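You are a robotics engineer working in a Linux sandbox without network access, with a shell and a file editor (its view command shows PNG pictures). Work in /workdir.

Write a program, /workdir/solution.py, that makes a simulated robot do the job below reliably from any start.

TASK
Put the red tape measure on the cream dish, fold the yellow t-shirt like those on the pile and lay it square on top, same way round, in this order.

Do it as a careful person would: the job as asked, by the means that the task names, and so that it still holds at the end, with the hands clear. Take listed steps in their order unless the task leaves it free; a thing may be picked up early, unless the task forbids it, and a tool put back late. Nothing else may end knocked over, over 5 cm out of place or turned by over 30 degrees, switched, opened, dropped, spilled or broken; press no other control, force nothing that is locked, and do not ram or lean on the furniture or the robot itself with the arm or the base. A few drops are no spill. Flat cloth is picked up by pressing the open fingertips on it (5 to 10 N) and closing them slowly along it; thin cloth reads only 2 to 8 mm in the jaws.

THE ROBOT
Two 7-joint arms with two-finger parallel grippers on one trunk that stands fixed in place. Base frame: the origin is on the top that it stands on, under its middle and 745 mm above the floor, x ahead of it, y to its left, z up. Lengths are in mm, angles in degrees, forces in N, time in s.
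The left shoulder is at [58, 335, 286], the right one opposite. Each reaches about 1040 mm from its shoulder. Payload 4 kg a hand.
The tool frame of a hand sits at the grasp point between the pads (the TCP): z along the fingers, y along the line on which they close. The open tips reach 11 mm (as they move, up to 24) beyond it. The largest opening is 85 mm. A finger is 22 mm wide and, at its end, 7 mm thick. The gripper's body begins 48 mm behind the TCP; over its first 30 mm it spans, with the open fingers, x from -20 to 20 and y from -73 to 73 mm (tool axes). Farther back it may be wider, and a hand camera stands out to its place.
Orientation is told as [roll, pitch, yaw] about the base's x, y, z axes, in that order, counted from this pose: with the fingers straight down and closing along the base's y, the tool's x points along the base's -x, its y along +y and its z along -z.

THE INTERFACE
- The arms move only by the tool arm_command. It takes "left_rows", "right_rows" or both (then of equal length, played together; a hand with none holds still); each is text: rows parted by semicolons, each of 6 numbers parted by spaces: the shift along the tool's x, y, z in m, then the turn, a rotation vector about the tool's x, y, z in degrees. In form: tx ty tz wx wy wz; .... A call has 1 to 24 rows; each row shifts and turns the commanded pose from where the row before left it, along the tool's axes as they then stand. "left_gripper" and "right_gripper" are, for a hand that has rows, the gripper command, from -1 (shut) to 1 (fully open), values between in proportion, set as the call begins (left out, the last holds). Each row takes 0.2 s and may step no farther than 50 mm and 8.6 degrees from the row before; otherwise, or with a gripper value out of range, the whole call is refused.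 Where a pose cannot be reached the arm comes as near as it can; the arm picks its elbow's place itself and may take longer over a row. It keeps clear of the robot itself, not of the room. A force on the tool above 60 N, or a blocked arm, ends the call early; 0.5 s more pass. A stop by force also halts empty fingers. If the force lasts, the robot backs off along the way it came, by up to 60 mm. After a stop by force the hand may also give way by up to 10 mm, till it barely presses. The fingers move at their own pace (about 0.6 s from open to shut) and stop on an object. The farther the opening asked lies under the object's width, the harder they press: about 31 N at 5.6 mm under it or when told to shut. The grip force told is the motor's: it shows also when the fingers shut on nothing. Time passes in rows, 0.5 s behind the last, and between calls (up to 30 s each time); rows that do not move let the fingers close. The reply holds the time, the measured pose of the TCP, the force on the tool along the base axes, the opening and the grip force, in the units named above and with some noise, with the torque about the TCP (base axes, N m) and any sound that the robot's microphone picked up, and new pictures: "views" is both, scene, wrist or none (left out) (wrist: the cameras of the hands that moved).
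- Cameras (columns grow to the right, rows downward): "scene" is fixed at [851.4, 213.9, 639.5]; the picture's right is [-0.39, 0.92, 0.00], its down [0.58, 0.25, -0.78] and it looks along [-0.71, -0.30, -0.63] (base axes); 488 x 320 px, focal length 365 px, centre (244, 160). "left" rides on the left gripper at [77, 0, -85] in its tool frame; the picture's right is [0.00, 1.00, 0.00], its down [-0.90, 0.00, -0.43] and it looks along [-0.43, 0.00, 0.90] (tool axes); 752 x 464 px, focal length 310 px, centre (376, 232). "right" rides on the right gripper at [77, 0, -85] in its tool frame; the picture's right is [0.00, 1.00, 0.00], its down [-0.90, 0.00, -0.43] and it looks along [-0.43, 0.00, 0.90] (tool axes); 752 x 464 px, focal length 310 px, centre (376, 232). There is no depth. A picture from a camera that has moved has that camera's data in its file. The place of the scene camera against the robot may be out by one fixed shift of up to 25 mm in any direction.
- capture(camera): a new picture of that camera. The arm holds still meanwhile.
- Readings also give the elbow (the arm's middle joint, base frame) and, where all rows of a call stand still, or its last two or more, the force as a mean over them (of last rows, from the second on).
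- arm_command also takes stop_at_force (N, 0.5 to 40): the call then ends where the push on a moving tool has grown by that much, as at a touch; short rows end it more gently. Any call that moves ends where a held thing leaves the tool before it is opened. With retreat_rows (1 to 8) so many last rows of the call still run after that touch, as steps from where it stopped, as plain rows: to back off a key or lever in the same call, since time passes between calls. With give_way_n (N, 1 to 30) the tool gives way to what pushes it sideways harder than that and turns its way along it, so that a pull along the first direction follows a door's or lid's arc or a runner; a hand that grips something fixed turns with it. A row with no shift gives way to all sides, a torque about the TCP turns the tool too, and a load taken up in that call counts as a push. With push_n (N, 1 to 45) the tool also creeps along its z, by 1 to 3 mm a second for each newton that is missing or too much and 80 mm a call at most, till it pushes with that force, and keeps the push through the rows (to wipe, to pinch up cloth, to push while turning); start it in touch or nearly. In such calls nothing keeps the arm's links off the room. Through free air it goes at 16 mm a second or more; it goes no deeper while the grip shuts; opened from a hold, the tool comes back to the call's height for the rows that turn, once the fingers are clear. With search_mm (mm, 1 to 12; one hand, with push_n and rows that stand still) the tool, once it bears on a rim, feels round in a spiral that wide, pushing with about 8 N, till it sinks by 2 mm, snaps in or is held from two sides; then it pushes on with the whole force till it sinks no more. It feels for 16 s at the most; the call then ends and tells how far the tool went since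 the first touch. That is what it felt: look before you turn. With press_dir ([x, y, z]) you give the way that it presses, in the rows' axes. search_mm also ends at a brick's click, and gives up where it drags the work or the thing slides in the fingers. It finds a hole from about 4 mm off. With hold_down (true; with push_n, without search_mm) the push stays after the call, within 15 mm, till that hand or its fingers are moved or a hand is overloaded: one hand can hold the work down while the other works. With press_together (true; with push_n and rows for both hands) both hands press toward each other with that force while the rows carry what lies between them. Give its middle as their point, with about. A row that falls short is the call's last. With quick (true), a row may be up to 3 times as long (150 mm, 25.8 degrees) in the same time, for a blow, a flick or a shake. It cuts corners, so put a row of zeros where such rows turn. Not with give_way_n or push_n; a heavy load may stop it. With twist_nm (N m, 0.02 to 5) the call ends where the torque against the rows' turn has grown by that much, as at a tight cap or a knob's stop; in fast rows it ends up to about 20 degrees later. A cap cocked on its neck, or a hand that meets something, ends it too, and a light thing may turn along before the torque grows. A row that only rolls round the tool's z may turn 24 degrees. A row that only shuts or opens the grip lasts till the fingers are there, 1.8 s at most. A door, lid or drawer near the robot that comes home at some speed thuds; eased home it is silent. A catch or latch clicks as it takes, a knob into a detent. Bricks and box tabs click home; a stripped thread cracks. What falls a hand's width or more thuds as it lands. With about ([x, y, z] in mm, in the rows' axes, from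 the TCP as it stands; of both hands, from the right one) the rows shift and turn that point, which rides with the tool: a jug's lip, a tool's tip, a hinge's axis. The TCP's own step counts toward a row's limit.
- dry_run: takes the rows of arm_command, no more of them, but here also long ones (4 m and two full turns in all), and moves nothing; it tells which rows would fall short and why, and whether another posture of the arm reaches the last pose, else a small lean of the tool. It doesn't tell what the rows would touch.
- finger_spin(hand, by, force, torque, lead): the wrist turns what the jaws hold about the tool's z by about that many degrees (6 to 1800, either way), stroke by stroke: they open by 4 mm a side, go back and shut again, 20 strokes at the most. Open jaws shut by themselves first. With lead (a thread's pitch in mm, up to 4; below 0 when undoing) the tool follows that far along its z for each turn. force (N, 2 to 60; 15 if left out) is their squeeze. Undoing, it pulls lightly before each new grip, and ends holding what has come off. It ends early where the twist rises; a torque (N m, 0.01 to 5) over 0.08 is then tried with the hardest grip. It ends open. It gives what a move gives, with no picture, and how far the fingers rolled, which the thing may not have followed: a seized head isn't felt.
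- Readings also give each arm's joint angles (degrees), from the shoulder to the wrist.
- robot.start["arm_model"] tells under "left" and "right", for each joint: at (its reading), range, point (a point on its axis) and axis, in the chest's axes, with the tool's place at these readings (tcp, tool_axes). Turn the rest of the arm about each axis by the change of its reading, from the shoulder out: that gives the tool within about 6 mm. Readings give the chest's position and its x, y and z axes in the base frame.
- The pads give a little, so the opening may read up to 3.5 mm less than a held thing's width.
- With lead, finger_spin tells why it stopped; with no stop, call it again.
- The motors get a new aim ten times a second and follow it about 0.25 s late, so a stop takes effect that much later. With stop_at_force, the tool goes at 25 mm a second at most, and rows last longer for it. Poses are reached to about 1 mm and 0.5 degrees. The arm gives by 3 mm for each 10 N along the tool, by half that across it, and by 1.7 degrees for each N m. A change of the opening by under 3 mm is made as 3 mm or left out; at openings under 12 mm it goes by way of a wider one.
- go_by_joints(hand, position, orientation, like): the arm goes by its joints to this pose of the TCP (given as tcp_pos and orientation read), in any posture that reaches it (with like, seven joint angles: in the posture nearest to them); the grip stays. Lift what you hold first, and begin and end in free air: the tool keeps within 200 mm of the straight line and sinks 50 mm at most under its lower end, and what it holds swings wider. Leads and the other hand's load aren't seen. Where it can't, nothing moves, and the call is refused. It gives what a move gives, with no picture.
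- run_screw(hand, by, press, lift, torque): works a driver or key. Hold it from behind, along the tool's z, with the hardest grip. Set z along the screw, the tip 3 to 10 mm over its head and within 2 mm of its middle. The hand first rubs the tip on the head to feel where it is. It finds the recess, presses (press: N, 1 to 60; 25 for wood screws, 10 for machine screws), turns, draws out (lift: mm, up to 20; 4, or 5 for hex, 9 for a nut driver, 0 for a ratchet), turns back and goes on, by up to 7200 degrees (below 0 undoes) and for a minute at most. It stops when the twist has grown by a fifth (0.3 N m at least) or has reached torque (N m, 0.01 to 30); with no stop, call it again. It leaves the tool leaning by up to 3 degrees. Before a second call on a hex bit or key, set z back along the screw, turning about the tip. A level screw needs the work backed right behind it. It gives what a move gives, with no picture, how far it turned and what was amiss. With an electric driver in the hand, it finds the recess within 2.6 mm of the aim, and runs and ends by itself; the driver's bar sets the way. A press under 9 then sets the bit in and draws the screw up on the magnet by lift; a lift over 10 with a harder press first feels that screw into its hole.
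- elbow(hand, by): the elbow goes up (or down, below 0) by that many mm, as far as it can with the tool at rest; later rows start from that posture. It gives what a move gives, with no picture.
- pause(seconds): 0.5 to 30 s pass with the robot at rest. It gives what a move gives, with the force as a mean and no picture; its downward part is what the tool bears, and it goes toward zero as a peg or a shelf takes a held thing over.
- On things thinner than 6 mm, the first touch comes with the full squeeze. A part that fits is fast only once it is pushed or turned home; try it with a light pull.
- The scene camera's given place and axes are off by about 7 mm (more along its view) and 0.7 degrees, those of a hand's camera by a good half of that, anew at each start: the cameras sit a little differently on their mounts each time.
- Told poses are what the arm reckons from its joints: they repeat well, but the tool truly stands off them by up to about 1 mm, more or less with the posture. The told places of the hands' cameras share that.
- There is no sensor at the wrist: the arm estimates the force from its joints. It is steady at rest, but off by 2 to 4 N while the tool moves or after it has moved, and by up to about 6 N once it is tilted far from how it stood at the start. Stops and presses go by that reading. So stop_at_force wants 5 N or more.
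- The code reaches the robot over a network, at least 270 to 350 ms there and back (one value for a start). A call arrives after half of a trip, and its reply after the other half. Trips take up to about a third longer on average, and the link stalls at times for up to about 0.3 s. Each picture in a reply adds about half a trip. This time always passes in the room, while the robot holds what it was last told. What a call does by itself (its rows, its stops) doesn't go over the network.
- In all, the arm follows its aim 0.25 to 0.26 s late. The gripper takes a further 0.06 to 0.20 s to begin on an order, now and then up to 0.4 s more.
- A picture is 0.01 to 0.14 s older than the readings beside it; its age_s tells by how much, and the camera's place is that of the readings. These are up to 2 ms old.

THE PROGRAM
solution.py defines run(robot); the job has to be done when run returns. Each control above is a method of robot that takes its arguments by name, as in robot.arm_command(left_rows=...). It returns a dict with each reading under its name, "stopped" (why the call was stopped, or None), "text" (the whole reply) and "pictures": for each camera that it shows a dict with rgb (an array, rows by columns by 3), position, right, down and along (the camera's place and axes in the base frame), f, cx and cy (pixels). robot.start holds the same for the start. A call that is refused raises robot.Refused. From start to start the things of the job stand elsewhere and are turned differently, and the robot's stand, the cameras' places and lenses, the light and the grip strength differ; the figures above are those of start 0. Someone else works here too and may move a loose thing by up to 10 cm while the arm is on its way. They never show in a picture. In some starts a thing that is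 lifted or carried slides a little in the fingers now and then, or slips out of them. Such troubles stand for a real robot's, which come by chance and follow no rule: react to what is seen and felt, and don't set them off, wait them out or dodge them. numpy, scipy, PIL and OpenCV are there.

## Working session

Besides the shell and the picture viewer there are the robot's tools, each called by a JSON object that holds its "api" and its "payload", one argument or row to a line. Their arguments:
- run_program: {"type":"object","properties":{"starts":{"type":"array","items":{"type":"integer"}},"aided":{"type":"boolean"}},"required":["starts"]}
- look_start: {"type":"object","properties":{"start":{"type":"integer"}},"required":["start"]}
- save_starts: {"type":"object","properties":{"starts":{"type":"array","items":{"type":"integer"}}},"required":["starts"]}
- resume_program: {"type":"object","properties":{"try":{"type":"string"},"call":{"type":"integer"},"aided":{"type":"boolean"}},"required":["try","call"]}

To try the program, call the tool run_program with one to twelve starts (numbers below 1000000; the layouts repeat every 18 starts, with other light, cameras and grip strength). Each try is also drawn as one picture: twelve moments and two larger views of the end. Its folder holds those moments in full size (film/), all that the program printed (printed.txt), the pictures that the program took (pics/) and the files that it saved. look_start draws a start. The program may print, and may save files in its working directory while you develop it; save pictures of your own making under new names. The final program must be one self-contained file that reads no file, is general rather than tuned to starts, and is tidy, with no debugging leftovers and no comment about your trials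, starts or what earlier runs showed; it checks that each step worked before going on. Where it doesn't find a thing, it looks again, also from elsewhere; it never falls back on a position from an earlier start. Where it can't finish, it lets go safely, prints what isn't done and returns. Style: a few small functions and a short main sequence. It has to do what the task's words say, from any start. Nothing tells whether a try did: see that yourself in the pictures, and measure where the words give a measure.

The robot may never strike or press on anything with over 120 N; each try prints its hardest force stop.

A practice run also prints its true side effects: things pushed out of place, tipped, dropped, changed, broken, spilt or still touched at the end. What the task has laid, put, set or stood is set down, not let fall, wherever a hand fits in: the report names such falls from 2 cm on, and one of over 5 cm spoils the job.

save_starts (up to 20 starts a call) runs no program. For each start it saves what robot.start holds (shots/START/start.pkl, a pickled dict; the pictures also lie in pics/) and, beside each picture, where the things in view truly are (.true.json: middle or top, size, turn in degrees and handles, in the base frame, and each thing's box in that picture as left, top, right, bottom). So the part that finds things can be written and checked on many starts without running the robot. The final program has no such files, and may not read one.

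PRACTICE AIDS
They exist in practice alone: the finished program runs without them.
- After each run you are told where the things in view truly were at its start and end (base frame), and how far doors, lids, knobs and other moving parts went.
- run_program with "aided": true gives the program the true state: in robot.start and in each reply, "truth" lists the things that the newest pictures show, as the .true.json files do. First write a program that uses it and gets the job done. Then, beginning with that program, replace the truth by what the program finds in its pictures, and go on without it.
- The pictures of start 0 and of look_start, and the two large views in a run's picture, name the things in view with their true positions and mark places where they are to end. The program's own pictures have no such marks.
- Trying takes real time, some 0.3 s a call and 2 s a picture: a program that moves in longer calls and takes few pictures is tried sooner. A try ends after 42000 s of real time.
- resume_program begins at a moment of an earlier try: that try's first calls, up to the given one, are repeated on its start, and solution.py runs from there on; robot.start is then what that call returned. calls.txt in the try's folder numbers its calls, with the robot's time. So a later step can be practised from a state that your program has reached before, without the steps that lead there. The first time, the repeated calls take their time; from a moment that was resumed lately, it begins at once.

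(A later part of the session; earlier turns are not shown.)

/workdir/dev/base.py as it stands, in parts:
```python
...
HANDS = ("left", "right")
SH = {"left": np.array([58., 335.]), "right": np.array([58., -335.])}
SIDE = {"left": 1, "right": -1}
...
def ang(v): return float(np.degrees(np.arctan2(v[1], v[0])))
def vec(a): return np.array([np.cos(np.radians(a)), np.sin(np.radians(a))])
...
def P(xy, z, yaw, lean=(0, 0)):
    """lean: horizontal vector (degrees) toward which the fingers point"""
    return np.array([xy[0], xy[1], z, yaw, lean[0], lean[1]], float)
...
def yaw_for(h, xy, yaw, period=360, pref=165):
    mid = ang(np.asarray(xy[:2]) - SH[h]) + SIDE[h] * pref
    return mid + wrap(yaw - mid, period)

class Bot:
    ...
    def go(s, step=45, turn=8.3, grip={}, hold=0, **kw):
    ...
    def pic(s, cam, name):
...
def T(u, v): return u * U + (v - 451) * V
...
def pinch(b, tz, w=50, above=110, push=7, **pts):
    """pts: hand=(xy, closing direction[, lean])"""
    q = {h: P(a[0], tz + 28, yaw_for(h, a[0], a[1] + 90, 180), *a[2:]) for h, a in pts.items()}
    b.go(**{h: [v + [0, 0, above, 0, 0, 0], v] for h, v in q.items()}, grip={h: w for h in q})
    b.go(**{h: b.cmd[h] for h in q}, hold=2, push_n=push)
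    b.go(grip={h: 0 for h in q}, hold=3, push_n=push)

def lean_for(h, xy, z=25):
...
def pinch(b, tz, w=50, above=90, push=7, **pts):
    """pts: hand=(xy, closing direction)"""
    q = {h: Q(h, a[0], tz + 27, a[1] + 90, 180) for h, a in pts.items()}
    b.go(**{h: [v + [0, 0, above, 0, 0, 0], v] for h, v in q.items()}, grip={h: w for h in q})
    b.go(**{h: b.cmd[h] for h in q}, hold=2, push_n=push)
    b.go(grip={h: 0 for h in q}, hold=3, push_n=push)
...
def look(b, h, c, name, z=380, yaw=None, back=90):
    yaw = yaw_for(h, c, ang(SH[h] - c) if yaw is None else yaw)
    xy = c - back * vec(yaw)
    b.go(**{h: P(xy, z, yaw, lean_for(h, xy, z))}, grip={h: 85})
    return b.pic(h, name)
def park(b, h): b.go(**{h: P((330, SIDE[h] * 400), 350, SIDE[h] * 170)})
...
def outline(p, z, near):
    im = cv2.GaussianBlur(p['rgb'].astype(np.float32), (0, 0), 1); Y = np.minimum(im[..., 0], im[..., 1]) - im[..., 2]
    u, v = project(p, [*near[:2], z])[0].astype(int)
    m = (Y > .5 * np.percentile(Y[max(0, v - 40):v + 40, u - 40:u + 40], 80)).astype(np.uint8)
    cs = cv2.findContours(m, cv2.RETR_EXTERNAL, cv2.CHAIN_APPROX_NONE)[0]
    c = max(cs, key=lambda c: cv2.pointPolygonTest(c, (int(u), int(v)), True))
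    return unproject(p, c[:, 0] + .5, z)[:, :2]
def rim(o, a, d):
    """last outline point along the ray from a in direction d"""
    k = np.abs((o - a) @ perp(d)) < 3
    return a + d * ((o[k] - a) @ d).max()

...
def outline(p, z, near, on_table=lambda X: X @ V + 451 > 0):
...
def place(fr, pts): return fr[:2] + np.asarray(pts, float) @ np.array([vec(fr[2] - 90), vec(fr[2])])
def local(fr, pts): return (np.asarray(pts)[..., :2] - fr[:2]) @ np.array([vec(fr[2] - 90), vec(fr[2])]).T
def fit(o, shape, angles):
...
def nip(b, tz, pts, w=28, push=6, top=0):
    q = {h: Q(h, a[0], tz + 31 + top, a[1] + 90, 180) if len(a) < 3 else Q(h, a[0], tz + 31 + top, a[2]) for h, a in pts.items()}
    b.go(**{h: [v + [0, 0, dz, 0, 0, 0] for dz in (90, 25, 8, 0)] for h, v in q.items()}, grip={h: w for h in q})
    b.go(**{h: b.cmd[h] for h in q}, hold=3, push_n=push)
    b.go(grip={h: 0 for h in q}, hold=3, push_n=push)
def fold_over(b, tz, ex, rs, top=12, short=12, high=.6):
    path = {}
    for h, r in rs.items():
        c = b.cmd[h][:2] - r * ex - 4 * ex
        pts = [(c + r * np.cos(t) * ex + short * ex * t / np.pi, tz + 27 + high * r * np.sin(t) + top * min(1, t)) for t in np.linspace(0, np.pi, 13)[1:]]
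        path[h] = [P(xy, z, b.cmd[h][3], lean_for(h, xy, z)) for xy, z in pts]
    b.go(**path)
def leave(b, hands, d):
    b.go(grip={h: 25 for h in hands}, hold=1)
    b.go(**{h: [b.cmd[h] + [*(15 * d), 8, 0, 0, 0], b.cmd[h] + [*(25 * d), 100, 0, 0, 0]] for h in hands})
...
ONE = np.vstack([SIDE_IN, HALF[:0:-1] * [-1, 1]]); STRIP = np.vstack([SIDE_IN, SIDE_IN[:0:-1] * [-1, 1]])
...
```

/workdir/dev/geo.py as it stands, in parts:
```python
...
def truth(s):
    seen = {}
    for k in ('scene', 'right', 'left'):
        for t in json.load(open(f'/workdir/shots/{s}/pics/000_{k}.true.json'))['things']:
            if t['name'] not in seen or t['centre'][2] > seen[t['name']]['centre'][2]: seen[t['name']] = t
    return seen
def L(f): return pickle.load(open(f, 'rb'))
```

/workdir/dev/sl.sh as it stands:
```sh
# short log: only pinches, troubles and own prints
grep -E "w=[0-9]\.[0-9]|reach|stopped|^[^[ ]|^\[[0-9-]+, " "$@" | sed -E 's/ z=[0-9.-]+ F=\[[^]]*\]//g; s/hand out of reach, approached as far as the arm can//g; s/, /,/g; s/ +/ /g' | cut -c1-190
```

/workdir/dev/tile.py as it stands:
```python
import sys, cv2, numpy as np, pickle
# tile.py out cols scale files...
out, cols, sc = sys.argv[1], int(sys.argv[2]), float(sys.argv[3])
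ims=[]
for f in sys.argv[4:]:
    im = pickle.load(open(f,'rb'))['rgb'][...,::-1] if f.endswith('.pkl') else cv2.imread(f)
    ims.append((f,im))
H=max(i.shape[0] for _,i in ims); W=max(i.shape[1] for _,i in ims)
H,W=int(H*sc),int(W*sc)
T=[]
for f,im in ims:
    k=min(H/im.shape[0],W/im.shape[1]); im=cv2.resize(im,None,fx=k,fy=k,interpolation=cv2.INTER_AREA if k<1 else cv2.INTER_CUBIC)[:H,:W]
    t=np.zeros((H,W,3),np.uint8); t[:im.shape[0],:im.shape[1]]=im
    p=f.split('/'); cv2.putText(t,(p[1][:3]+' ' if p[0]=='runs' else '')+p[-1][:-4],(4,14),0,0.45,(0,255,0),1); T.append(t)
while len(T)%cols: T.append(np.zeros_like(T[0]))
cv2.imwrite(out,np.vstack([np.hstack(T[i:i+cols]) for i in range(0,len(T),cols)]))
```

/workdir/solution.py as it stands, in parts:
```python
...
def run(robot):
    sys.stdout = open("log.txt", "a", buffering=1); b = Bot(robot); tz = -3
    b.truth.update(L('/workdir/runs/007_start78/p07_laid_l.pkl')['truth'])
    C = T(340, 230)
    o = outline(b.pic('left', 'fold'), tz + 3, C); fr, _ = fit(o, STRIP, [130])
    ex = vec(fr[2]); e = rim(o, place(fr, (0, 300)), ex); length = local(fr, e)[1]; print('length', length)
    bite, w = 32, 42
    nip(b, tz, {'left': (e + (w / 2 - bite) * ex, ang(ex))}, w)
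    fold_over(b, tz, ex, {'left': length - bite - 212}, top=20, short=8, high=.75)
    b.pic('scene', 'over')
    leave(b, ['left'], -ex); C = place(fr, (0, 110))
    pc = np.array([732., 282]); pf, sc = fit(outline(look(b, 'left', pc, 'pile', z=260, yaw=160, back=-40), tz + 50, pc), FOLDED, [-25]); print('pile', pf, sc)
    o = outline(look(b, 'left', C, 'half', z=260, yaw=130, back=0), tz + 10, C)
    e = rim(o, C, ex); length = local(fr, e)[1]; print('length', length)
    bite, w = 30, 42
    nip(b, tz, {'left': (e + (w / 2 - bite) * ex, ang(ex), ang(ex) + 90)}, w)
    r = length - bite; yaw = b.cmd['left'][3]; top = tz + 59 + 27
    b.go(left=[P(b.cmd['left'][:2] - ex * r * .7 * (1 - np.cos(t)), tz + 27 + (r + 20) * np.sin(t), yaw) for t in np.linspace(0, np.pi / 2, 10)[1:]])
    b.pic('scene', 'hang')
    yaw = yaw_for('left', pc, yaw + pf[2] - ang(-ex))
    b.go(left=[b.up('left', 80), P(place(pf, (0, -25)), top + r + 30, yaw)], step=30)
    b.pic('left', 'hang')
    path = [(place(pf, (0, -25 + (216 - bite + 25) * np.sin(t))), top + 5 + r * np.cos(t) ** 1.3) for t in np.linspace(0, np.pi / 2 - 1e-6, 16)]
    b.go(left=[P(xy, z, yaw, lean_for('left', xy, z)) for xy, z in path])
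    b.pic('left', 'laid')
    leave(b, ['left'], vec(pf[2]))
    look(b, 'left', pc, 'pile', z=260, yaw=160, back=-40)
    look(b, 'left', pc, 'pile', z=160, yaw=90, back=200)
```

View /workdir/dev/v.png

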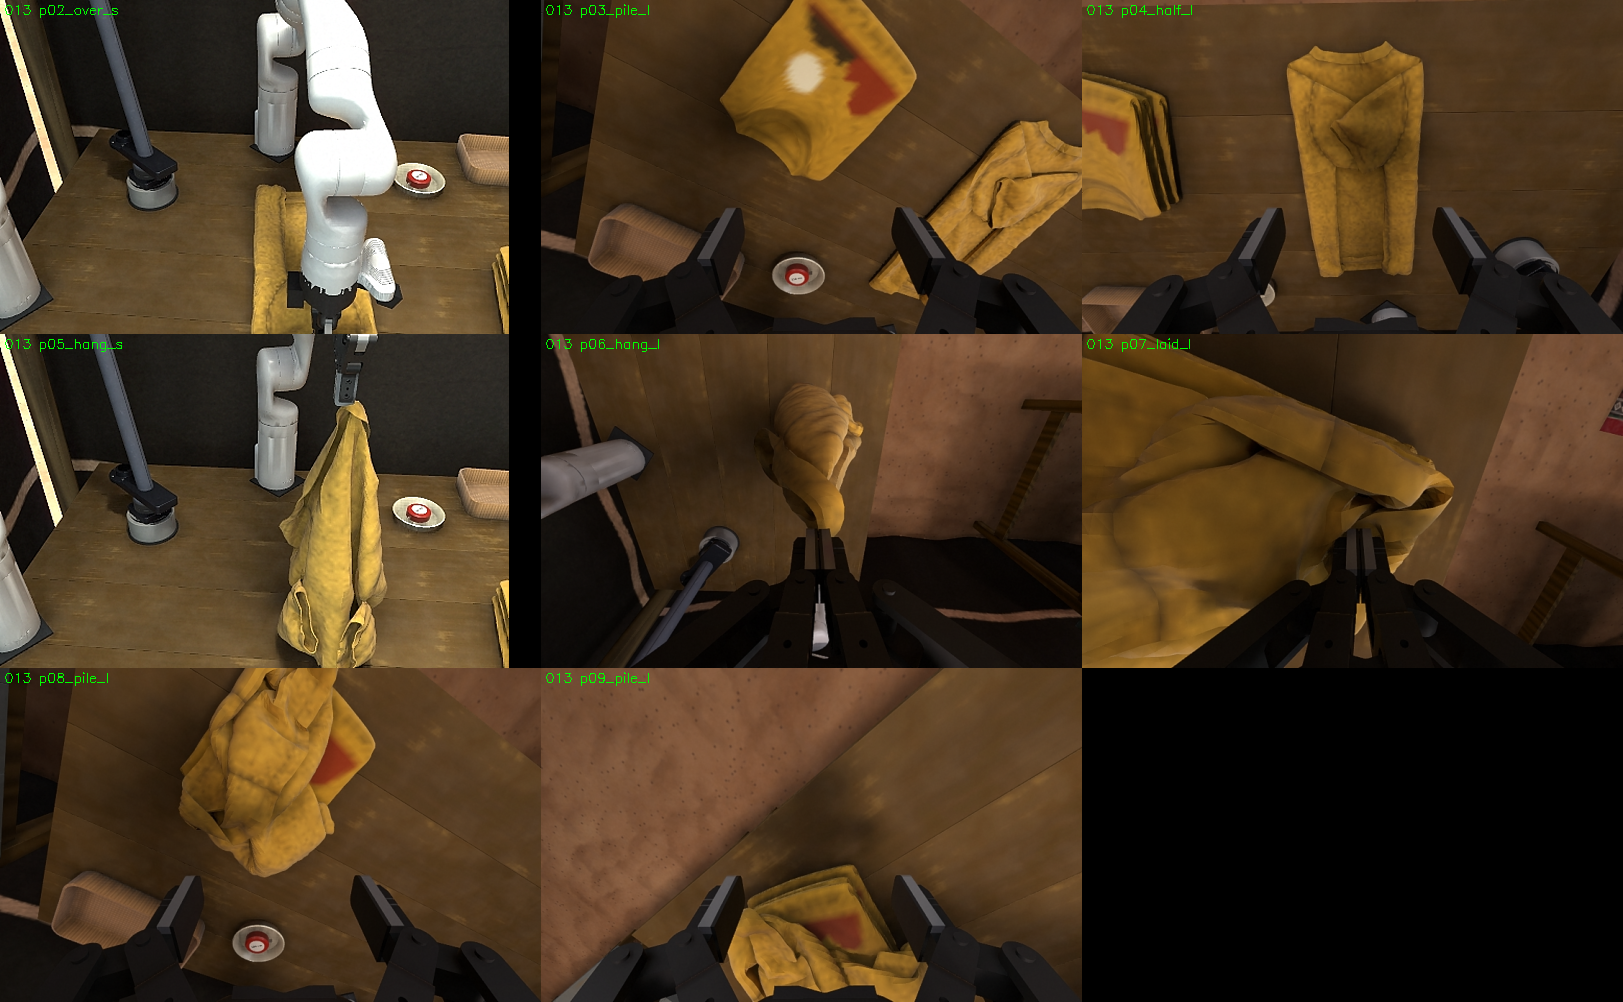

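```bash
cd /workdir && python3 - <<'EOF'
s=open('solution.py').read()
s=s.replace("""    nip(b, tz, {'left': (e + (w / 2 - bite) * ex, ang(ex))}, w)
    fold_over(b, tz, ex, {'left': length""","""    park(b, 'left')
    nip(b, tz, {'right': (e + (w / 2 - bite) * ex, ang(ex))}, w)
    assert b.last['right_gripper_width'] > .5
    fold_over(b, tz, ex, {'right': length""").replace("leave(b, ['left'], -ex);","leave(b, ['right'], -ex); park(b, 'right');").replace("FOLDED, [-25]","FOLDED, [-50, -60, -70]").replace("z=160, yaw=90, back=200","z=160, yaw=60, back=260")
s=s.replace("    park(b, 'left')\n","    b.go(left=P((420, 520), 350, 170))\n")
open('solution.py','w').write(s)
EOF
```

```text
(no output)
```

{"api": "resume_program", "payload": {
  "try": "012_start78",
  "call": 84,
  "aided": true
}}

```text
start 78: the program ran to its end; ended at 289 s after 29 calls; force stops 0; side effects: none; picture: runs/014_start78/film.png
truly, at the start (base frame, mm): red tape measure middle [431.0, 170.0, 7.0], turned -95.0 degrees; cream dish middle [391.0, 440.0, 8.0], turned 99.0 degrees; yellow t-shirt middle [258.0, -141.0, 22.0], its own corners (two of the hem, then the upper outer ends) [[256.0, -123.0, -2.0], [221.0, -179.0, -2.0], [199.0, -215.0, 2.0], [293.0, -49.0, -2.0]], the middle of its top edge [156.0, -195.0, -2.0], 24% lying open; shallow palm tray middle [528.0, 661.0, 19.0], turned 37.0 degrees
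truly, at the end (base frame, mm): red tape measure middle [390.0, 440.0, 12.0], turned -96.0 degrees; cream dish middle [391.0, 440.0, 8.0], turned 99.0 degrees; yellow t-shirt middle [723.0, 268.0, 71.0], its own corners (two of the hem, then the upper outer ends) [[638.0, 258.0, 19.0], [783.0, 289.0, 60.0], [674.0, 302.0, 57.0], [650.0, 338.0, 56.0]], the middle of its top edge [681.0, 364.0, 58.0], 30% lying open; folded yellow t-shirt middle [732.0, 281.0, 43.0]; folded yellow t-shirt middle [730.0, 288.0, 25.0]; folded yellow t-shirt middle [727.0, 280.0, 6.0]
```

```bash
cd /workdir; bash dev/sl.sh runs/014_start78/log.txt; python3 dev/tile.py dev/v.png 3 .72 runs/014_start78/p0[2-9]*.pkl
```

```text
length 425.4095747841804
[ 51 238.7] go r: [255,220,24,-137,0,0] w=2.4 
[ 108 242.9] go r: [496,-45,40,-137,0,0] w=2.4 
pile [672.32752828 374.08788595 -61.56495951] 0.9306122448979591
length 236.47087583803477
[ 211 265.0] go l: [380,82,26,223,0,0] w=4.9 
[ 252 267.7] go l: [477,-24,247,223,0,0] w=4.9 
[ 306 272.9] go l: [661,396,316,209,0,0] w=4.3 
[ 398 277.5] go l: [759,211,83,209,2,0] w=4.3 
[ 459 282.2] go l: [769,191,162,209,2,0] w=24.3 left : row 4 (row 4: joint 4 at its end (1 is at the shoulder); short by 21.0 mm and 0.0 degrees)
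```

View /workdir/dev/v.png

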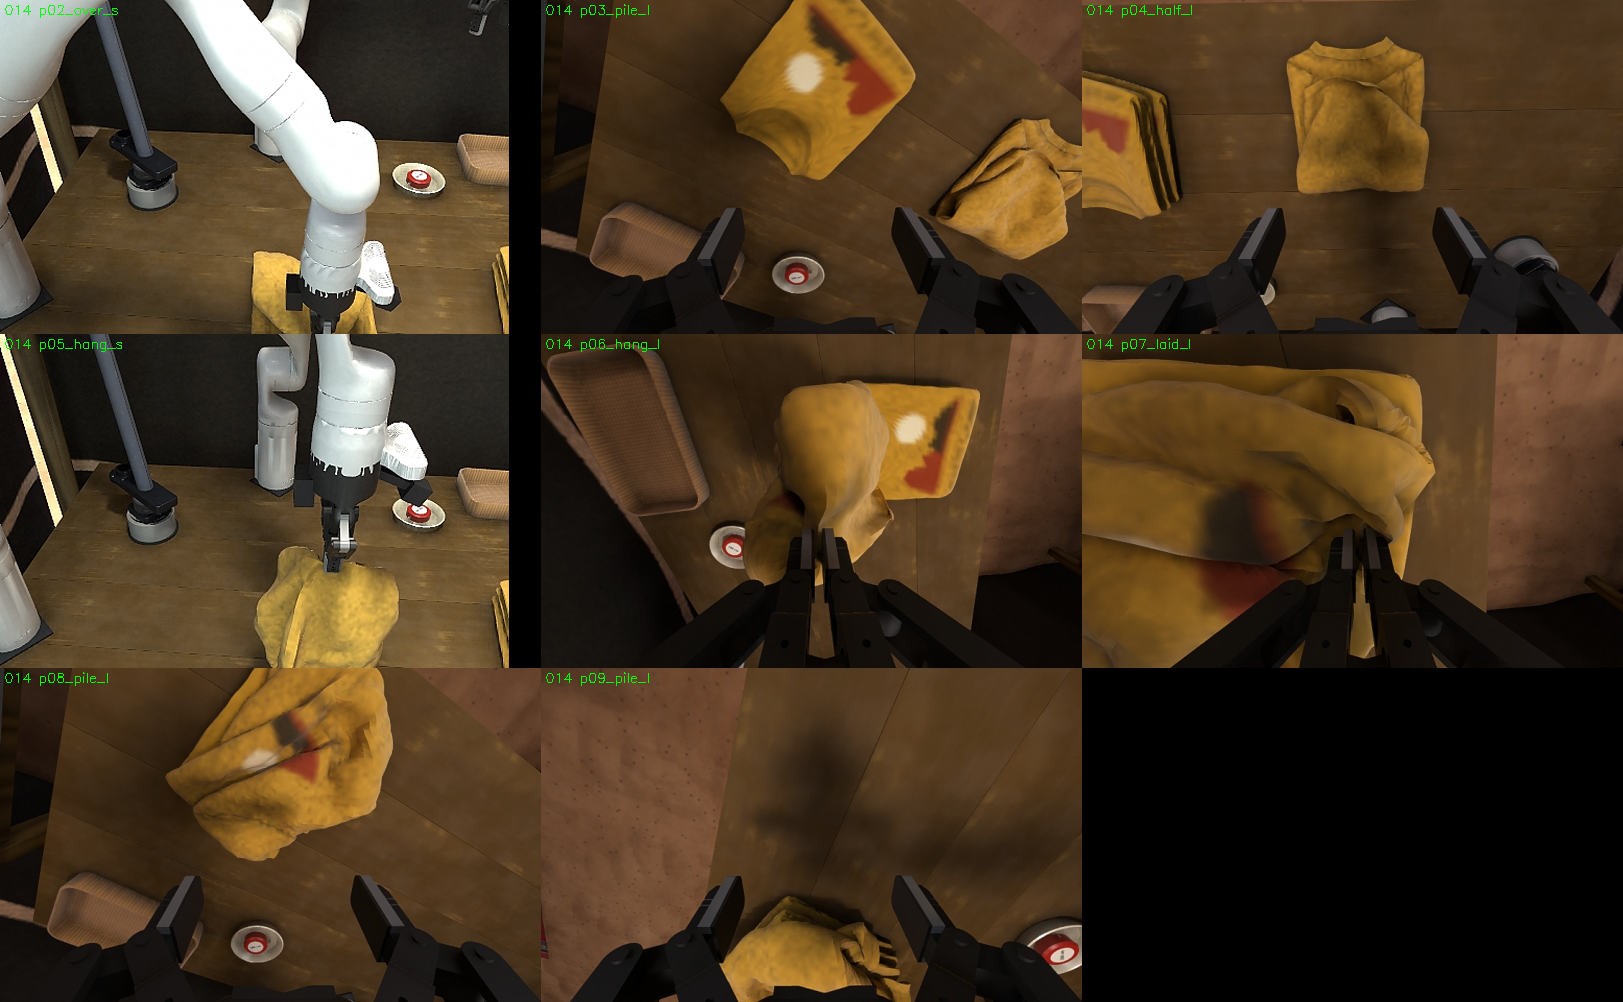

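```bash
cd /workdir
cat > solution.py <<'EOF'
import sys; sys.path.insert(0, '/workdir/dev')
from base import *
def nip2(b, tz, q, w, push=6):
    b.go(**{h: [v + [0, 0, dz, 0, 0, 0] for dz in (90, 25, 8, 0)] for h, v in q.items()}, grip={h: w for h in q})
    b.go(**{h: b.cmd[h] for h in q}, hold=3, push_n=push)
    b.go(grip={h: 0 for h in q}, hold=3, push_n=push)
    assert min(b.last[h + '_gripper_width'] for h in q) > .5
def run(robot):
    sys.stdout = open("log.txt", "a", buffering=1); b = Bot(robot); tz = -3
    b.truth.update(L('/workdir/runs/007_start78/p07_laid_l.pkl')['truth'])
    C = T(340, 230); G = 66
    def two(m, a, z, g=G):
        out = {}
        for h in HANDS:
            xy = m + SIDE[h] * g * vec(a); lean = -SIDE[h] * vec(a) * (8 if h == 'left' else 14); need = lean_for(h, xy, z)
            if h == 'right' and np.linalg.norm(need) > 14: lean = need
            if h == 'left' and np.linalg.norm(xy - SH[h]) > 500: lean = lean + lean_for(h, xy - 5.4 * lean, z)
            out[h] = P(xy, z, yaw_for(h, xy, a + 180), lean)
        return out
    def along(path, **kw): b.go(**{h: [p[h] for p in path] for h in HANDS}, **kw)
    o = outline(b.pic('left', 'fold'), tz + 3, C); fr, _ = fit(o, STRIP, [130])
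    ex = vec(fr[2]); a = fr[2] - 90
    mid = np.mean([local(fr, rim(o, place(fr, (0, 390)), s * vec(a)))[0] for s in (1, -1)])
    length = np.mean([local(fr, rim(o, place(fr, (mid + s * G, 300)), ex))[1] for s in (1, -1)]); print('length', length, mid)
    bite, w = 30, 40
    nip2(b, tz, two(place(fr, (mid, length - bite + w / 2)), a, tz + 32), w)
    r = length - bite - 214
    along([two(place(fr, (mid * (1 - t / np.pi), 214 + 12 + r * np.cos(t))), a, tz + 28 + .75 * r * np.sin(t) + 16 * min(1, t)) for t in np.linspace(0, np.pi, 17)[1:]])
    leave(b, HANDS, -ex); C = place(fr, (0, 110)); park(b, 'right')
    pc = np.array([732., 282]); pf = np.array([672.3, 374.1, -61.6])
    o = outline(look(b, 'left', C, 'half', z=260, yaw=130, back=0), tz + 10, C)
    length = np.mean([local(fr, rim(o, place(fr, (s * G, 100)), ex))[1] for s in (1, -1)]); print('length', length)
    bite, w = 30, 42
    nip2(b, tz, two(place(fr, (0, length - bite + w / 2)), a, tz + 32), w)
    r = length - bite; top = tz + 59 + 27
    along([two(place(fr, (0, length - 10 - r * .7 * (1 - np.cos(t)))), a, tz + 28 + (r + 20) * np.sin(t)) for t in np.linspace(0, np.pi / 2, 10)[1:]])
    b.pic('scene', 'hang')
    m0, m1, a1 = place(fr, (0, length - 10 - r * .7)), place(pf, (0, -25)), pf[2] + 90
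    along([two(m0 + (m1 - m0) * k, a + (a1 - a) * k, top + r + 20) for k in np.linspace(0, 1, 8)], step=30)
    b.pic('left', 'hang')
    along([two(place(pf, (0, -25 + (216 - bite + 25) * np.sin(t))), a1, top + 5 + r * np.cos(t) ** 1.3) for t in np.linspace(0, np.pi / 2 - 1e-6, 16)])
    b.pic('left', 'laid')
    b.go(grip={h: 25 for h in HANDS}, hold=1)
    along([two(place(pf, (0, 216 - bite + d)), a1, top + z) for d, z in ((15, 10), (30, 20), (35, 100))])
    b.go(right=P((400, -200), 300, -170))
    look(b, 'left', pc, 'pile', z=260, yaw=160, back=20)
    look(b, 'left', pc, 'pile', z=160, yaw=60, back=170)
EOF
```

```text
(no output)
```

{"api": "resume_program", "payload": {
  "try": "012_start78",
  "call": 84,
  "aided": true
}}

```text
start 78: the program crashed; ended at 235 s after 4 calls; force stops 0; side effects: child tee is still touched; picture: runs/015_start78/film.png
truly, at the start (base frame, mm): red tape measure middle [431.0, 170.0, 7.0], turned -95.0 degrees; cream dish middle [391.0, 440.0, 8.0], turned 99.0 degrees; yellow t-shirt middle [258.0, -141.0, 22.0], its own corners (two of the hem, then the upper outer ends) [[256.0, -123.0, -2.0], [221.0, -179.0, -2.0], [199.0, -215.0, 2.0], [293.0, -49.0, -2.0]], the middle of its top edge [156.0, -195.0, -2.0], 24% lying open; shallow palm tray middle [528.0, 661.0, 19.0], turned 37.0 degrees
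truly, at the end (base frame, mm): red tape measure middle [390.0, 440.0, 12.0], turned -96.0 degrees; cream dish middle [391.0, 440.0, 8.0], turned 99.0 degrees; yellow t-shirt middle [387.0, 64.0, 4.0], its own corners (two of the hem, then the upper outer ends) [[207.0, 195.0, 2.0], [285.0, 246.0, 4.0], [428.0, -31.0, 15.0], [486.0, 6.0, 13.0]], the middle of its top edge [521.0, -81.0, -2.0], 57% lying open; folded yellow t-shirt middle [727.0, 280.0, 6.0]; folded yellow t-shirt middle [730.0, 288.0, 26.0]; folded yellow t-shirt middle [732.0, 282.0, 45.0]
Traceback (most recent call last):
  File "solution.py", line 26, in run
    nip2(b, tz, two(place(fr, (mid, length - bite + w / 2)), a, tz + 32), w)
    ~~~~^^^^^^^^^^^^^^^^^^^^^^^^^^^^^^^^^^^^^^^^^^^^^^^^^^^^^^^^^^^^^^^^^^^^
  File "solution.py", line 7, in nip2
    assert min(b.last[h + '_gripper_width'] for h in q) > .5
           ^^^^^^^^^^^^^^^^^^^^^^^^^^^^^^^^^^^^^^^^^^^^^^^^^
AssertionError
```

```bash
cd /workdir; bash dev/sl.sh runs/015_start78/log.txt; python3 dev/tile.py dev/v.png 3 .72 runs/015_start78/p0[2-9]*.pkl
```

```text
length 435.91891351809346 -11.99508957281126
[ 40 235.2] go l: [283,265,24,223,-6,-5] w=0.0 r: [191,178,24,-138,11,10] w=1.6 Traceback (most recent call last):
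  File "/workdir/dev/tile.py", line 6, in <module>
    im = pickle.load(open(f,'rb'))['rgb'][...,::-1] if f.endswith('.pkl') else cv2.imread(f)
                     ~~~~^^^^^^^^
FileNotFoundError: [Errno 2] No such file or directory: 'runs/015_start78/p0[2-9]*.pkl'
```

View /workdir/dev/v.png

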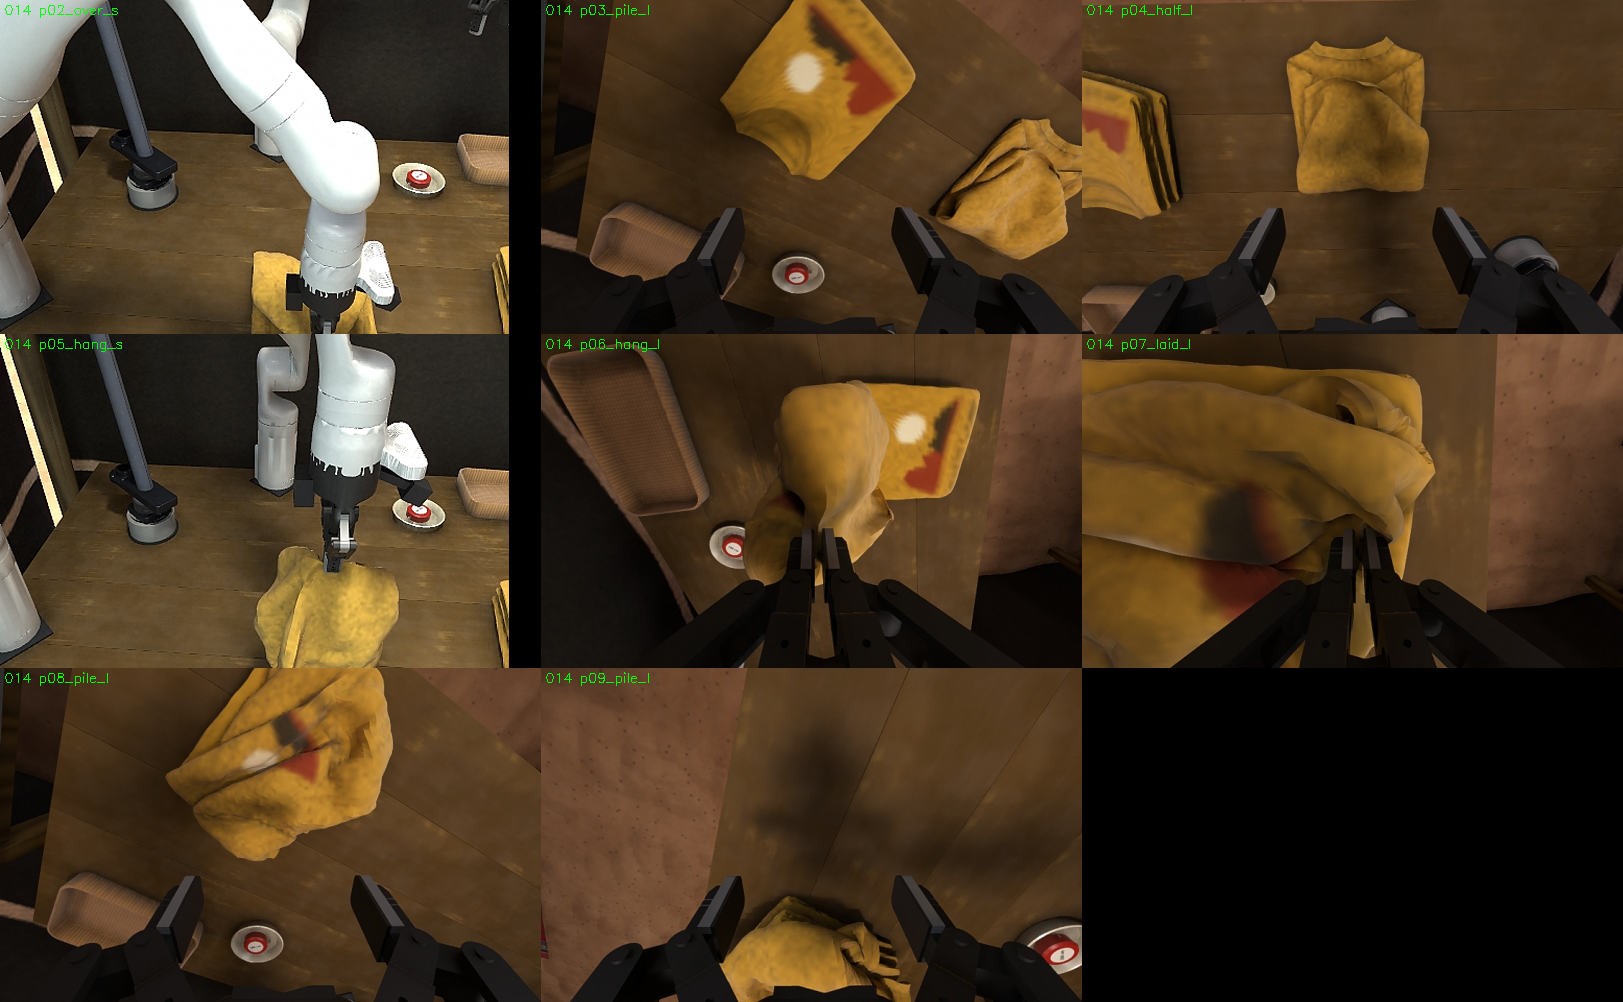

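```bash
cd /workdir && python3 - <<'EOF'
s=open('solution.py').read()
s=s.replace("""    b.go(grip={h: 0 for h in q}, hold=3, push_n=push)
    assert min(b.last[h + '_gripper_width'] for h in q) > .5
def run(robot):""","""    for h in q: b.pic(h, 'down')
    b.go(grip={h: 0 for h in q}, hold=3, push_n=push)
    for h in q: b.pic(h, 'shut')
    assert min(b.last[h + '_gripper_width'] for h in q) > .5
def run(robot):
    try: run2(robot)
    except AssertionError: print('missed')
def run2(robot):""").replace("    mid = np.mean","    o = outline(look(b, 'left', place(fr, (40, 400)), 'hem', z=200, yaw=a + 180, back=-30), tz + 8, place(fr, (0, 350)))\n    mid = np.mean")
open('solution.py','w').write(s)
EOF
```

```text
(no output)
```

{"api": "resume_program", "payload": {
  "try": "012_start78",
  "call": 84,
  "aided": true
}}

```text
start 78: the program ran to its end; ended at 266 s after 23 calls; force stops 0; side effects: child tee is still touched; picture: runs/016_start78/film.png
truly, at the start (base frame, mm): red tape measure middle [431.0, 170.0, 7.0], turned -95.0 degrees; cream dish middle [391.0, 440.0, 8.0], turned 99.0 degrees; yellow t-shirt middle [258.0, -141.0, 22.0], its own corners (two of the hem, then the upper outer ends) [[256.0, -123.0, -2.0], [221.0, -179.0, -2.0], [199.0, -215.0, 2.0], [293.0, -49.0, -2.0]], the middle of its top edge [156.0, -195.0, -2.0], 24% lying open; shallow palm tray middle [528.0, 661.0, 19.0], turned 37.0 degrees
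truly, at the end (base frame, mm): red tape measure middle [390.0, 440.0, 12.0], turned -96.0 degrees; cream dish middle [391.0, 440.0, 8.0], turned 99.0 degrees; yellow t-shirt middle [439.0, 17.0, 9.0], its own corners (two of the hem, then the upper outer ends) [[471.0, -85.0, 26.0], [546.0, -9.0, 21.0], [426.0, -17.0, 10.0], [483.0, 20.0, 13.0]], the middle of its top edge [518.0, -63.0, -2.0], 28% lying open; folded yellow t-shirt middle [727.0, 280.0, 6.0]; folded yellow t-shirt middle [732.0, 282.0, 45.0]; folded yellow t-shirt middle [730.0, 288.0, 26.0]
```

```bash
cd /workdir; bash dev/sl.sh runs/016_start78/log.txt; rm dev/v.png; python3 dev/tile.py dev/v.png 4 .54 runs/016_start78/p0[2-9]*.pkl $(ls runs/016_start78/p1*.pkl 2>/dev/null)
```

```text
length 418.407032312714 -15.713446957768937
[ 63 239.9] go l: [293,250,27,222,-6,-5] w=2.7 r: [199,160,28,-138,11,9] w=3.2 
[ 119 245.2] go l: [547,-3,38,223,-6,-5] w=2.7 r: [450,-92,37,-137,10,10] w=3.2 
length 230.35880967176698
[ 235 264.4] go l: [433,121,30,223,-6,-5] w=5.1 r: [335,34,30,-137,10,10] w=0.0 
missed
```

View /workdir/dev/v.png

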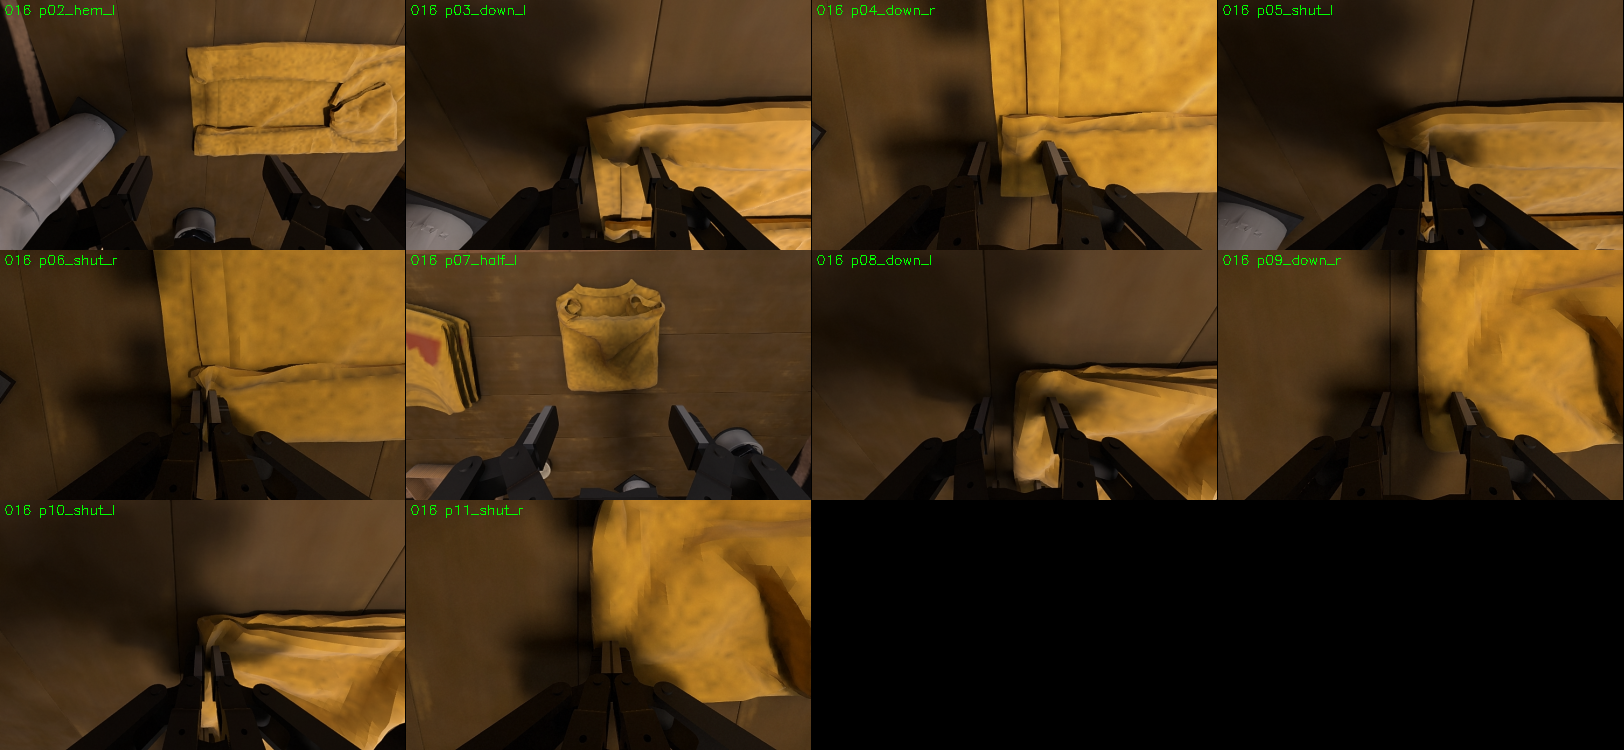

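```bash
cd /workdir && grep capture runs/016_start78/calls.txt | tail -7 | tr '\n' ';'; python3 - <<'EOF'
s=open('solution.py').read()
i=s.index("    o = outline(b.pic('left', 'fold')"); j=s.index("    length = np.mean([local(fr, rim(o, place(fr, (s * G, 100))")
s=s[:i]+"""    fr = np.array([*T(354, 43), 132.4]); ex = vec(fr[2]); a = fr[2] - 90; C = place(fr, (0, 110))
    pc = np.array([732., 282]); pf = np.array([672.3, 374.1, -61.6])
    o = outline(b.pic('left', 'half'), tz + 16, C)
"""+s[j:]
s=s.replace("def two(m, a, z, g=G):","def two(m, a, z, g=G, tilt=0):").replace("yaw_for(h, xy, a + 180), lean)","yaw_for(h, xy, a + 180), lean - tilt * vec(a + 90))")
s=s.replace("length - bite + w / 2)), a, tz + 32), w)","length - bite + w / 2 + 3)), a, tz + 36, tilt=8), w)").replace("bite, w = 30, 42","bite, w = 32, 44")
open('solution.py','w').write(s)
EOF
```

```text
93 240.3 s capture;94 240.8 s capture;100 255.0 s capture;103 261.3 s capture;104 261.9 s capture;106 264.8 s capture;107 265.3 s capture;
```

{"api": "resume_program", "payload": {
  "try": "016_start78",
  "call": 100,
  "aided": true
}}

```text
start 78: the program ran to its end; ended at 295 s after 21 calls; force stops 0; side effects: none; picture: runs/017_start78/film.png
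truly, at the start (base frame, mm): red tape measure middle [431.0, 170.0, 7.0], turned -95.0 degrees; cream dish middle [391.0, 440.0, 8.0], turned 99.0 degrees; yellow t-shirt middle [258.0, -141.0, 22.0], its own corners (two of the hem, then the upper outer ends) [[256.0, -123.0, -2.0], [221.0, -179.0, -2.0], [199.0, -215.0, 2.0], [293.0, -49.0, -2.0]], the middle of its top edge [156.0, -195.0, -2.0], 24% lying open; shallow palm tray middle [528.0, 661.0, 19.0], turned 37.0 degrees
truly, at the end (base frame, mm): red tape measure middle [390.0, 440.0, 12.0], turned -96.0 degrees; cream dish middle [391.0, 440.0, 8.0], turned 99.0 degrees; yellow t-shirt middle [745.0, 264.0, 62.0], its own corners (two of the hem, then the upper outer ends) [[626.0, 313.0, 57.0], [827.0, 347.0, 19.0], [713.0, 301.0, 69.0], [748.0, 296.0, 60.0]], the middle of its top edge [697.0, 383.0, 59.0], 33% lying open; folded yellow t-shirt middle [733.0, 281.0, 40.0]; folded yellow t-shirt middle [730.0, 288.0, 23.0]; folded yellow t-shirt middle [728.0, 280.0, 5.0]
```

```bash
cd /workdir; bash dev/sl.sh runs/017_start78/log.txt; rm dev/v.png; python3 dev/tile.py dev/v.png 3 .7 runs/017_start78/p0[2-9]*.pkl $(ls runs/017_start78/p1*.pkl 2>/dev/null)
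```

```text
length 226.44954830045418
[ 76 265.4] go l: [434,119,28,222,0,-12] w=6.8 r: [340,34,30,-137,16,4] w=4.9 
[ 141 270.2] go l: [528,18,236,223,-6,-5] w=6.5 r: [429,-70,237,-138,10,9] w=4.3 
[ 224 276.3] go l: [719,428,295,208,7,-1] w=5.9 r: [602,365,293,-152,27,35] w=4.3 
[ 307 280.9] go l: [817,243,84,209,11,-5] w=5.9 r: [701,180,84,-152,17,14] w=4.3 
```

View /workdir/dev/v.png

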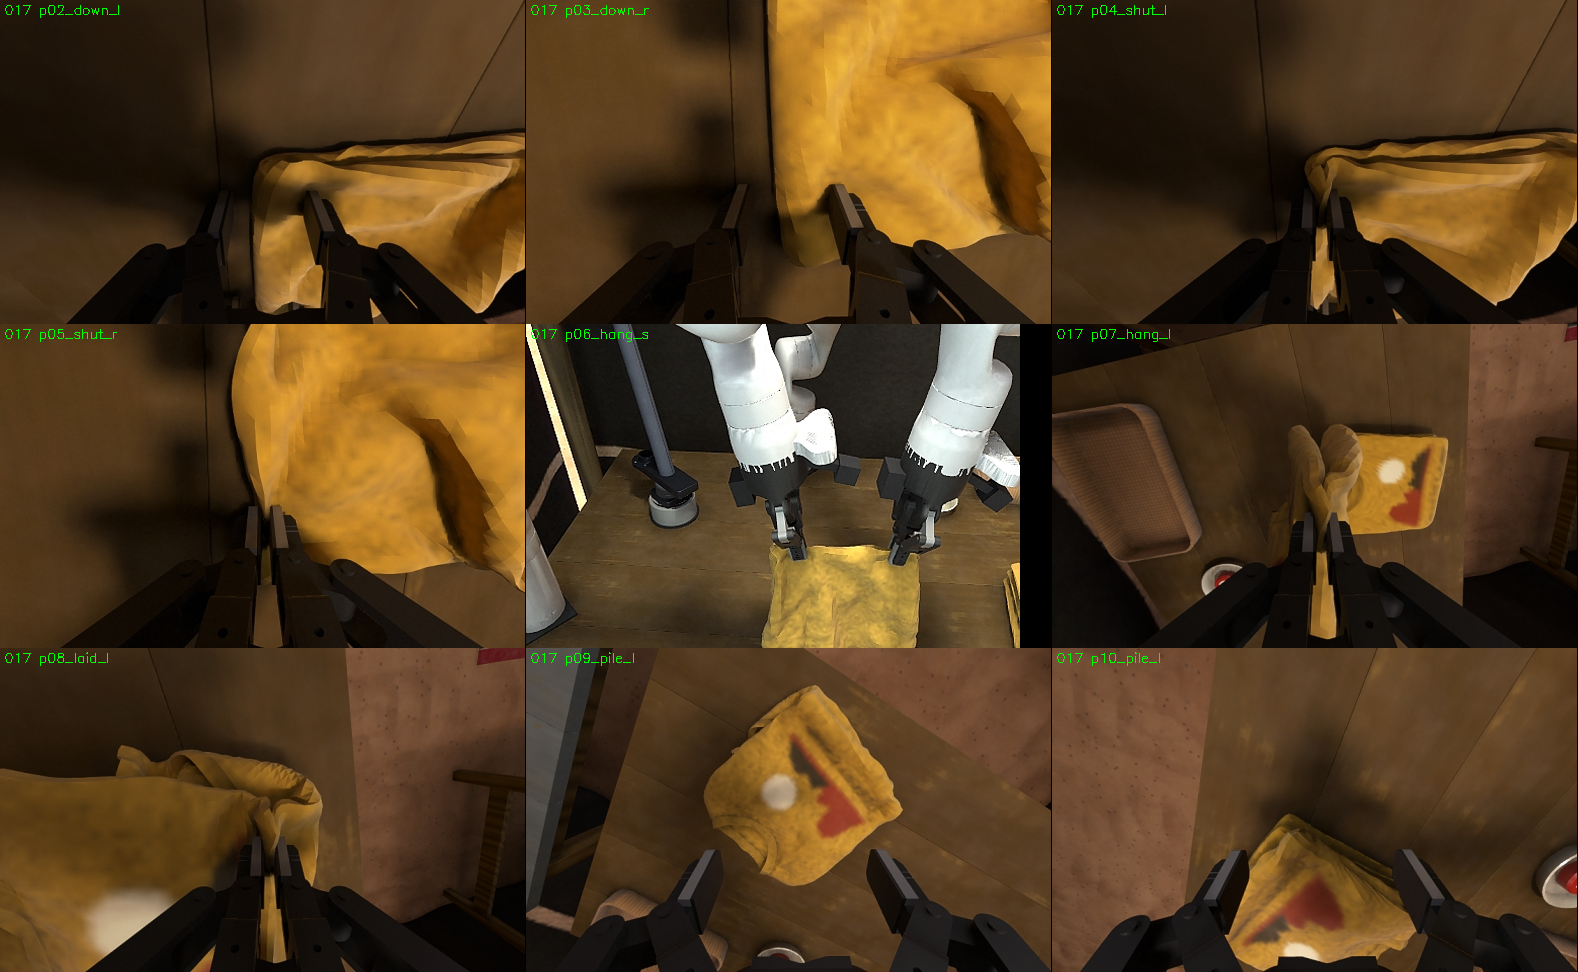

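```bash
cd /workdir
cat > solution.py <<'EOF'
import sys; sys.path.insert(0, '/workdir/dev')
from base import *
def nip2(b, tz, q, w, push=7, above=(90, 25, 8, 0)):
    b.go(**{h: [v + [0, 0, dz, 0, 0, 0] for dz in above] for h, v in q.items()}, grip={h: w for h in q})
    b.go(**{h: b.cmd[h] for h in q}, hold=3, push_n=push)
    b.pic('right', 'down')
    b.go(grip={h: 0 for h in q}, hold=3, push_n=push)
    b.pic('right', 'shut')
    assert min(b.last[h + '_gripper_width'] for h in q) > .5
def run(robot):
    try: run2(robot)
    except AssertionError: print('missed')
def run2(robot):
    sys.stdout = open("log.txt", "a", buffering=1); b = Bot(robot); tz = -3
    b.truth.update(L('/workdir/runs/007_start78/p07_laid_l.pkl')['truth'])
    C = T(340, 230); G = 70
    def two(m, a, z, g=G, tilt=0):
        out = {}
        for h in HANDS:
            xy = m + SIDE[h] * g * vec(a); lean = -SIDE[h] * vec(a) * (6 if h == 'left' else 10) - tilt * vec(a + 90)
            if np.linalg.norm(xy - SH[h]) > 500: lean = lean + lean_for(h, xy - 5.2 * lean, z)
            out[h] = P(xy, z, yaw_for(h, xy, a + 180), lean)
        return out
    def along(path, **kw): b.go(**{h: [p[h] for p in path] for h in HANDS}, **kw)
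    fr = np.array([*T(354, 43), 132.4]); ex = vec(fr[2]); a = fr[2] - 90; length, mid = 418.4, -14
    pc = np.array([732., 282]); pf = np.array([672.3, 374.1, -61.6])
    bite, w = 30, 40
    nip2(b, tz, two(place(fr, (mid, length - bite + w / 2 + 2)), a, tz + 34, tilt=4), w)
    F = (length + 15) / 2; r = length - bite - F
    along([two(place(fr, (mid * (1 - t / np.pi), F + 12 + (r + 3) * np.cos(t))), a, tz + 28 + .75 * r * np.sin(t) + 12 * min(1, t), tilt=4) for t in np.linspace(0, np.pi, 17)[1:]])
    b.pic('right', 'over')
    w = 52
    b.go(grip={h: w for h in HANDS}, hold=1)
    nip2(b, tz, two(place(fr, (0, 30)), a, tz + 36, tilt=-7), w, above=(8, 0))
    r = F - 55; top = tz + 59 + 27
    along([two(place(fr, (0, 32 + r * .7 * (1 - np.cos(t)))), a, tz + 28 + (r + 20) * np.sin(t)) for t in np.linspace(0, np.pi / 2, 10)[1:]])
    b.pic('scene', 'hang')
    m0, m1, a1 = place(fr, (0, 32 + r * .7)), place(pf, (0, 216)), pf[2] + 90
    along([two(m0 + (m1 - m0) * k, a + (a1 - a) * k, top + r + 20) for k in np.linspace(0, 1, 8)], step=30)
    b.pic('left', 'hang')
    along([two(place(pf, (0, 216 - (216 - 45) * np.sin(t))), a1, top + 8 + r * np.cos(t) ** 1.3, tilt=20 * np.sin(t)) for t in np.linspace(0, np.pi / 2 - 1e-6, 16)])
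    b.pic('right', 'laid')
    b.go(grip={h: 25 for h in HANDS}, hold=1)
    along([two(place(pf, (0, 45 - d)), a1, top + z, tilt=20) for d, z in ((20, 10), (50, 14), (60, 100))])
    b.go(right=P((400, -200), 300, -170))
    look(b, 'left', pc, 'pile', z=260, yaw=120, back=20)
    b.go(left=P(pc - 200 * vec(60), 110, 60, 25 * vec(60))); b.pic('left', 'side')
EOF
```

```text
(no output)
```

{"api": "resume_program", "payload": {
  "try": "012_start78",
  "call": 84,
  "aided": true
}}

```text
start 78: the program ran to its end; ended at 250 s after 13 calls; force stops 0; side effects: child tee is still touched; picture: runs/018_start78/film.png
truly, at the start (base frame, mm): red tape measure middle [431.0, 170.0, 7.0], turned -95.0 degrees; cream dish middle [391.0, 440.0, 8.0], turned 99.0 degrees; yellow t-shirt middle [258.0, -141.0, 22.0], its own corners (two of the hem, then the upper outer ends) [[256.0, -123.0, -2.0], [221.0, -179.0, -2.0], [199.0, -215.0, 2.0], [293.0, -49.0, -2.0]], the middle of its top edge [156.0, -195.0, -2.0], 24% lying open; shallow palm tray middle [528.0, 661.0, 19.0], turned 37.0 degrees
truly, at the end (base frame, mm): red tape measure middle [390.0, 440.0, 12.0], turned -96.0 degrees; cream dish middle [391.0, 440.0, 8.0], turned 99.0 degrees; yellow t-shirt middle [437.0, 13.0, 10.0], its own corners (two of the hem, then the upper outer ends) [[485.0, -95.0, 5.0], [543.0, -13.0, 10.0], [426.0, -23.0, 11.0], [480.0, 23.0, 10.0]], the middle of its top edge [523.0, -57.0, -2.0], 28% lying open; folded yellow t-shirt middle [727.0, 280.0, 6.0]; folded yellow t-shirt middle [732.0, 282.0, 45.0]; folded yellow t-shirt middle [730.0, 288.0, 26.0]
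```

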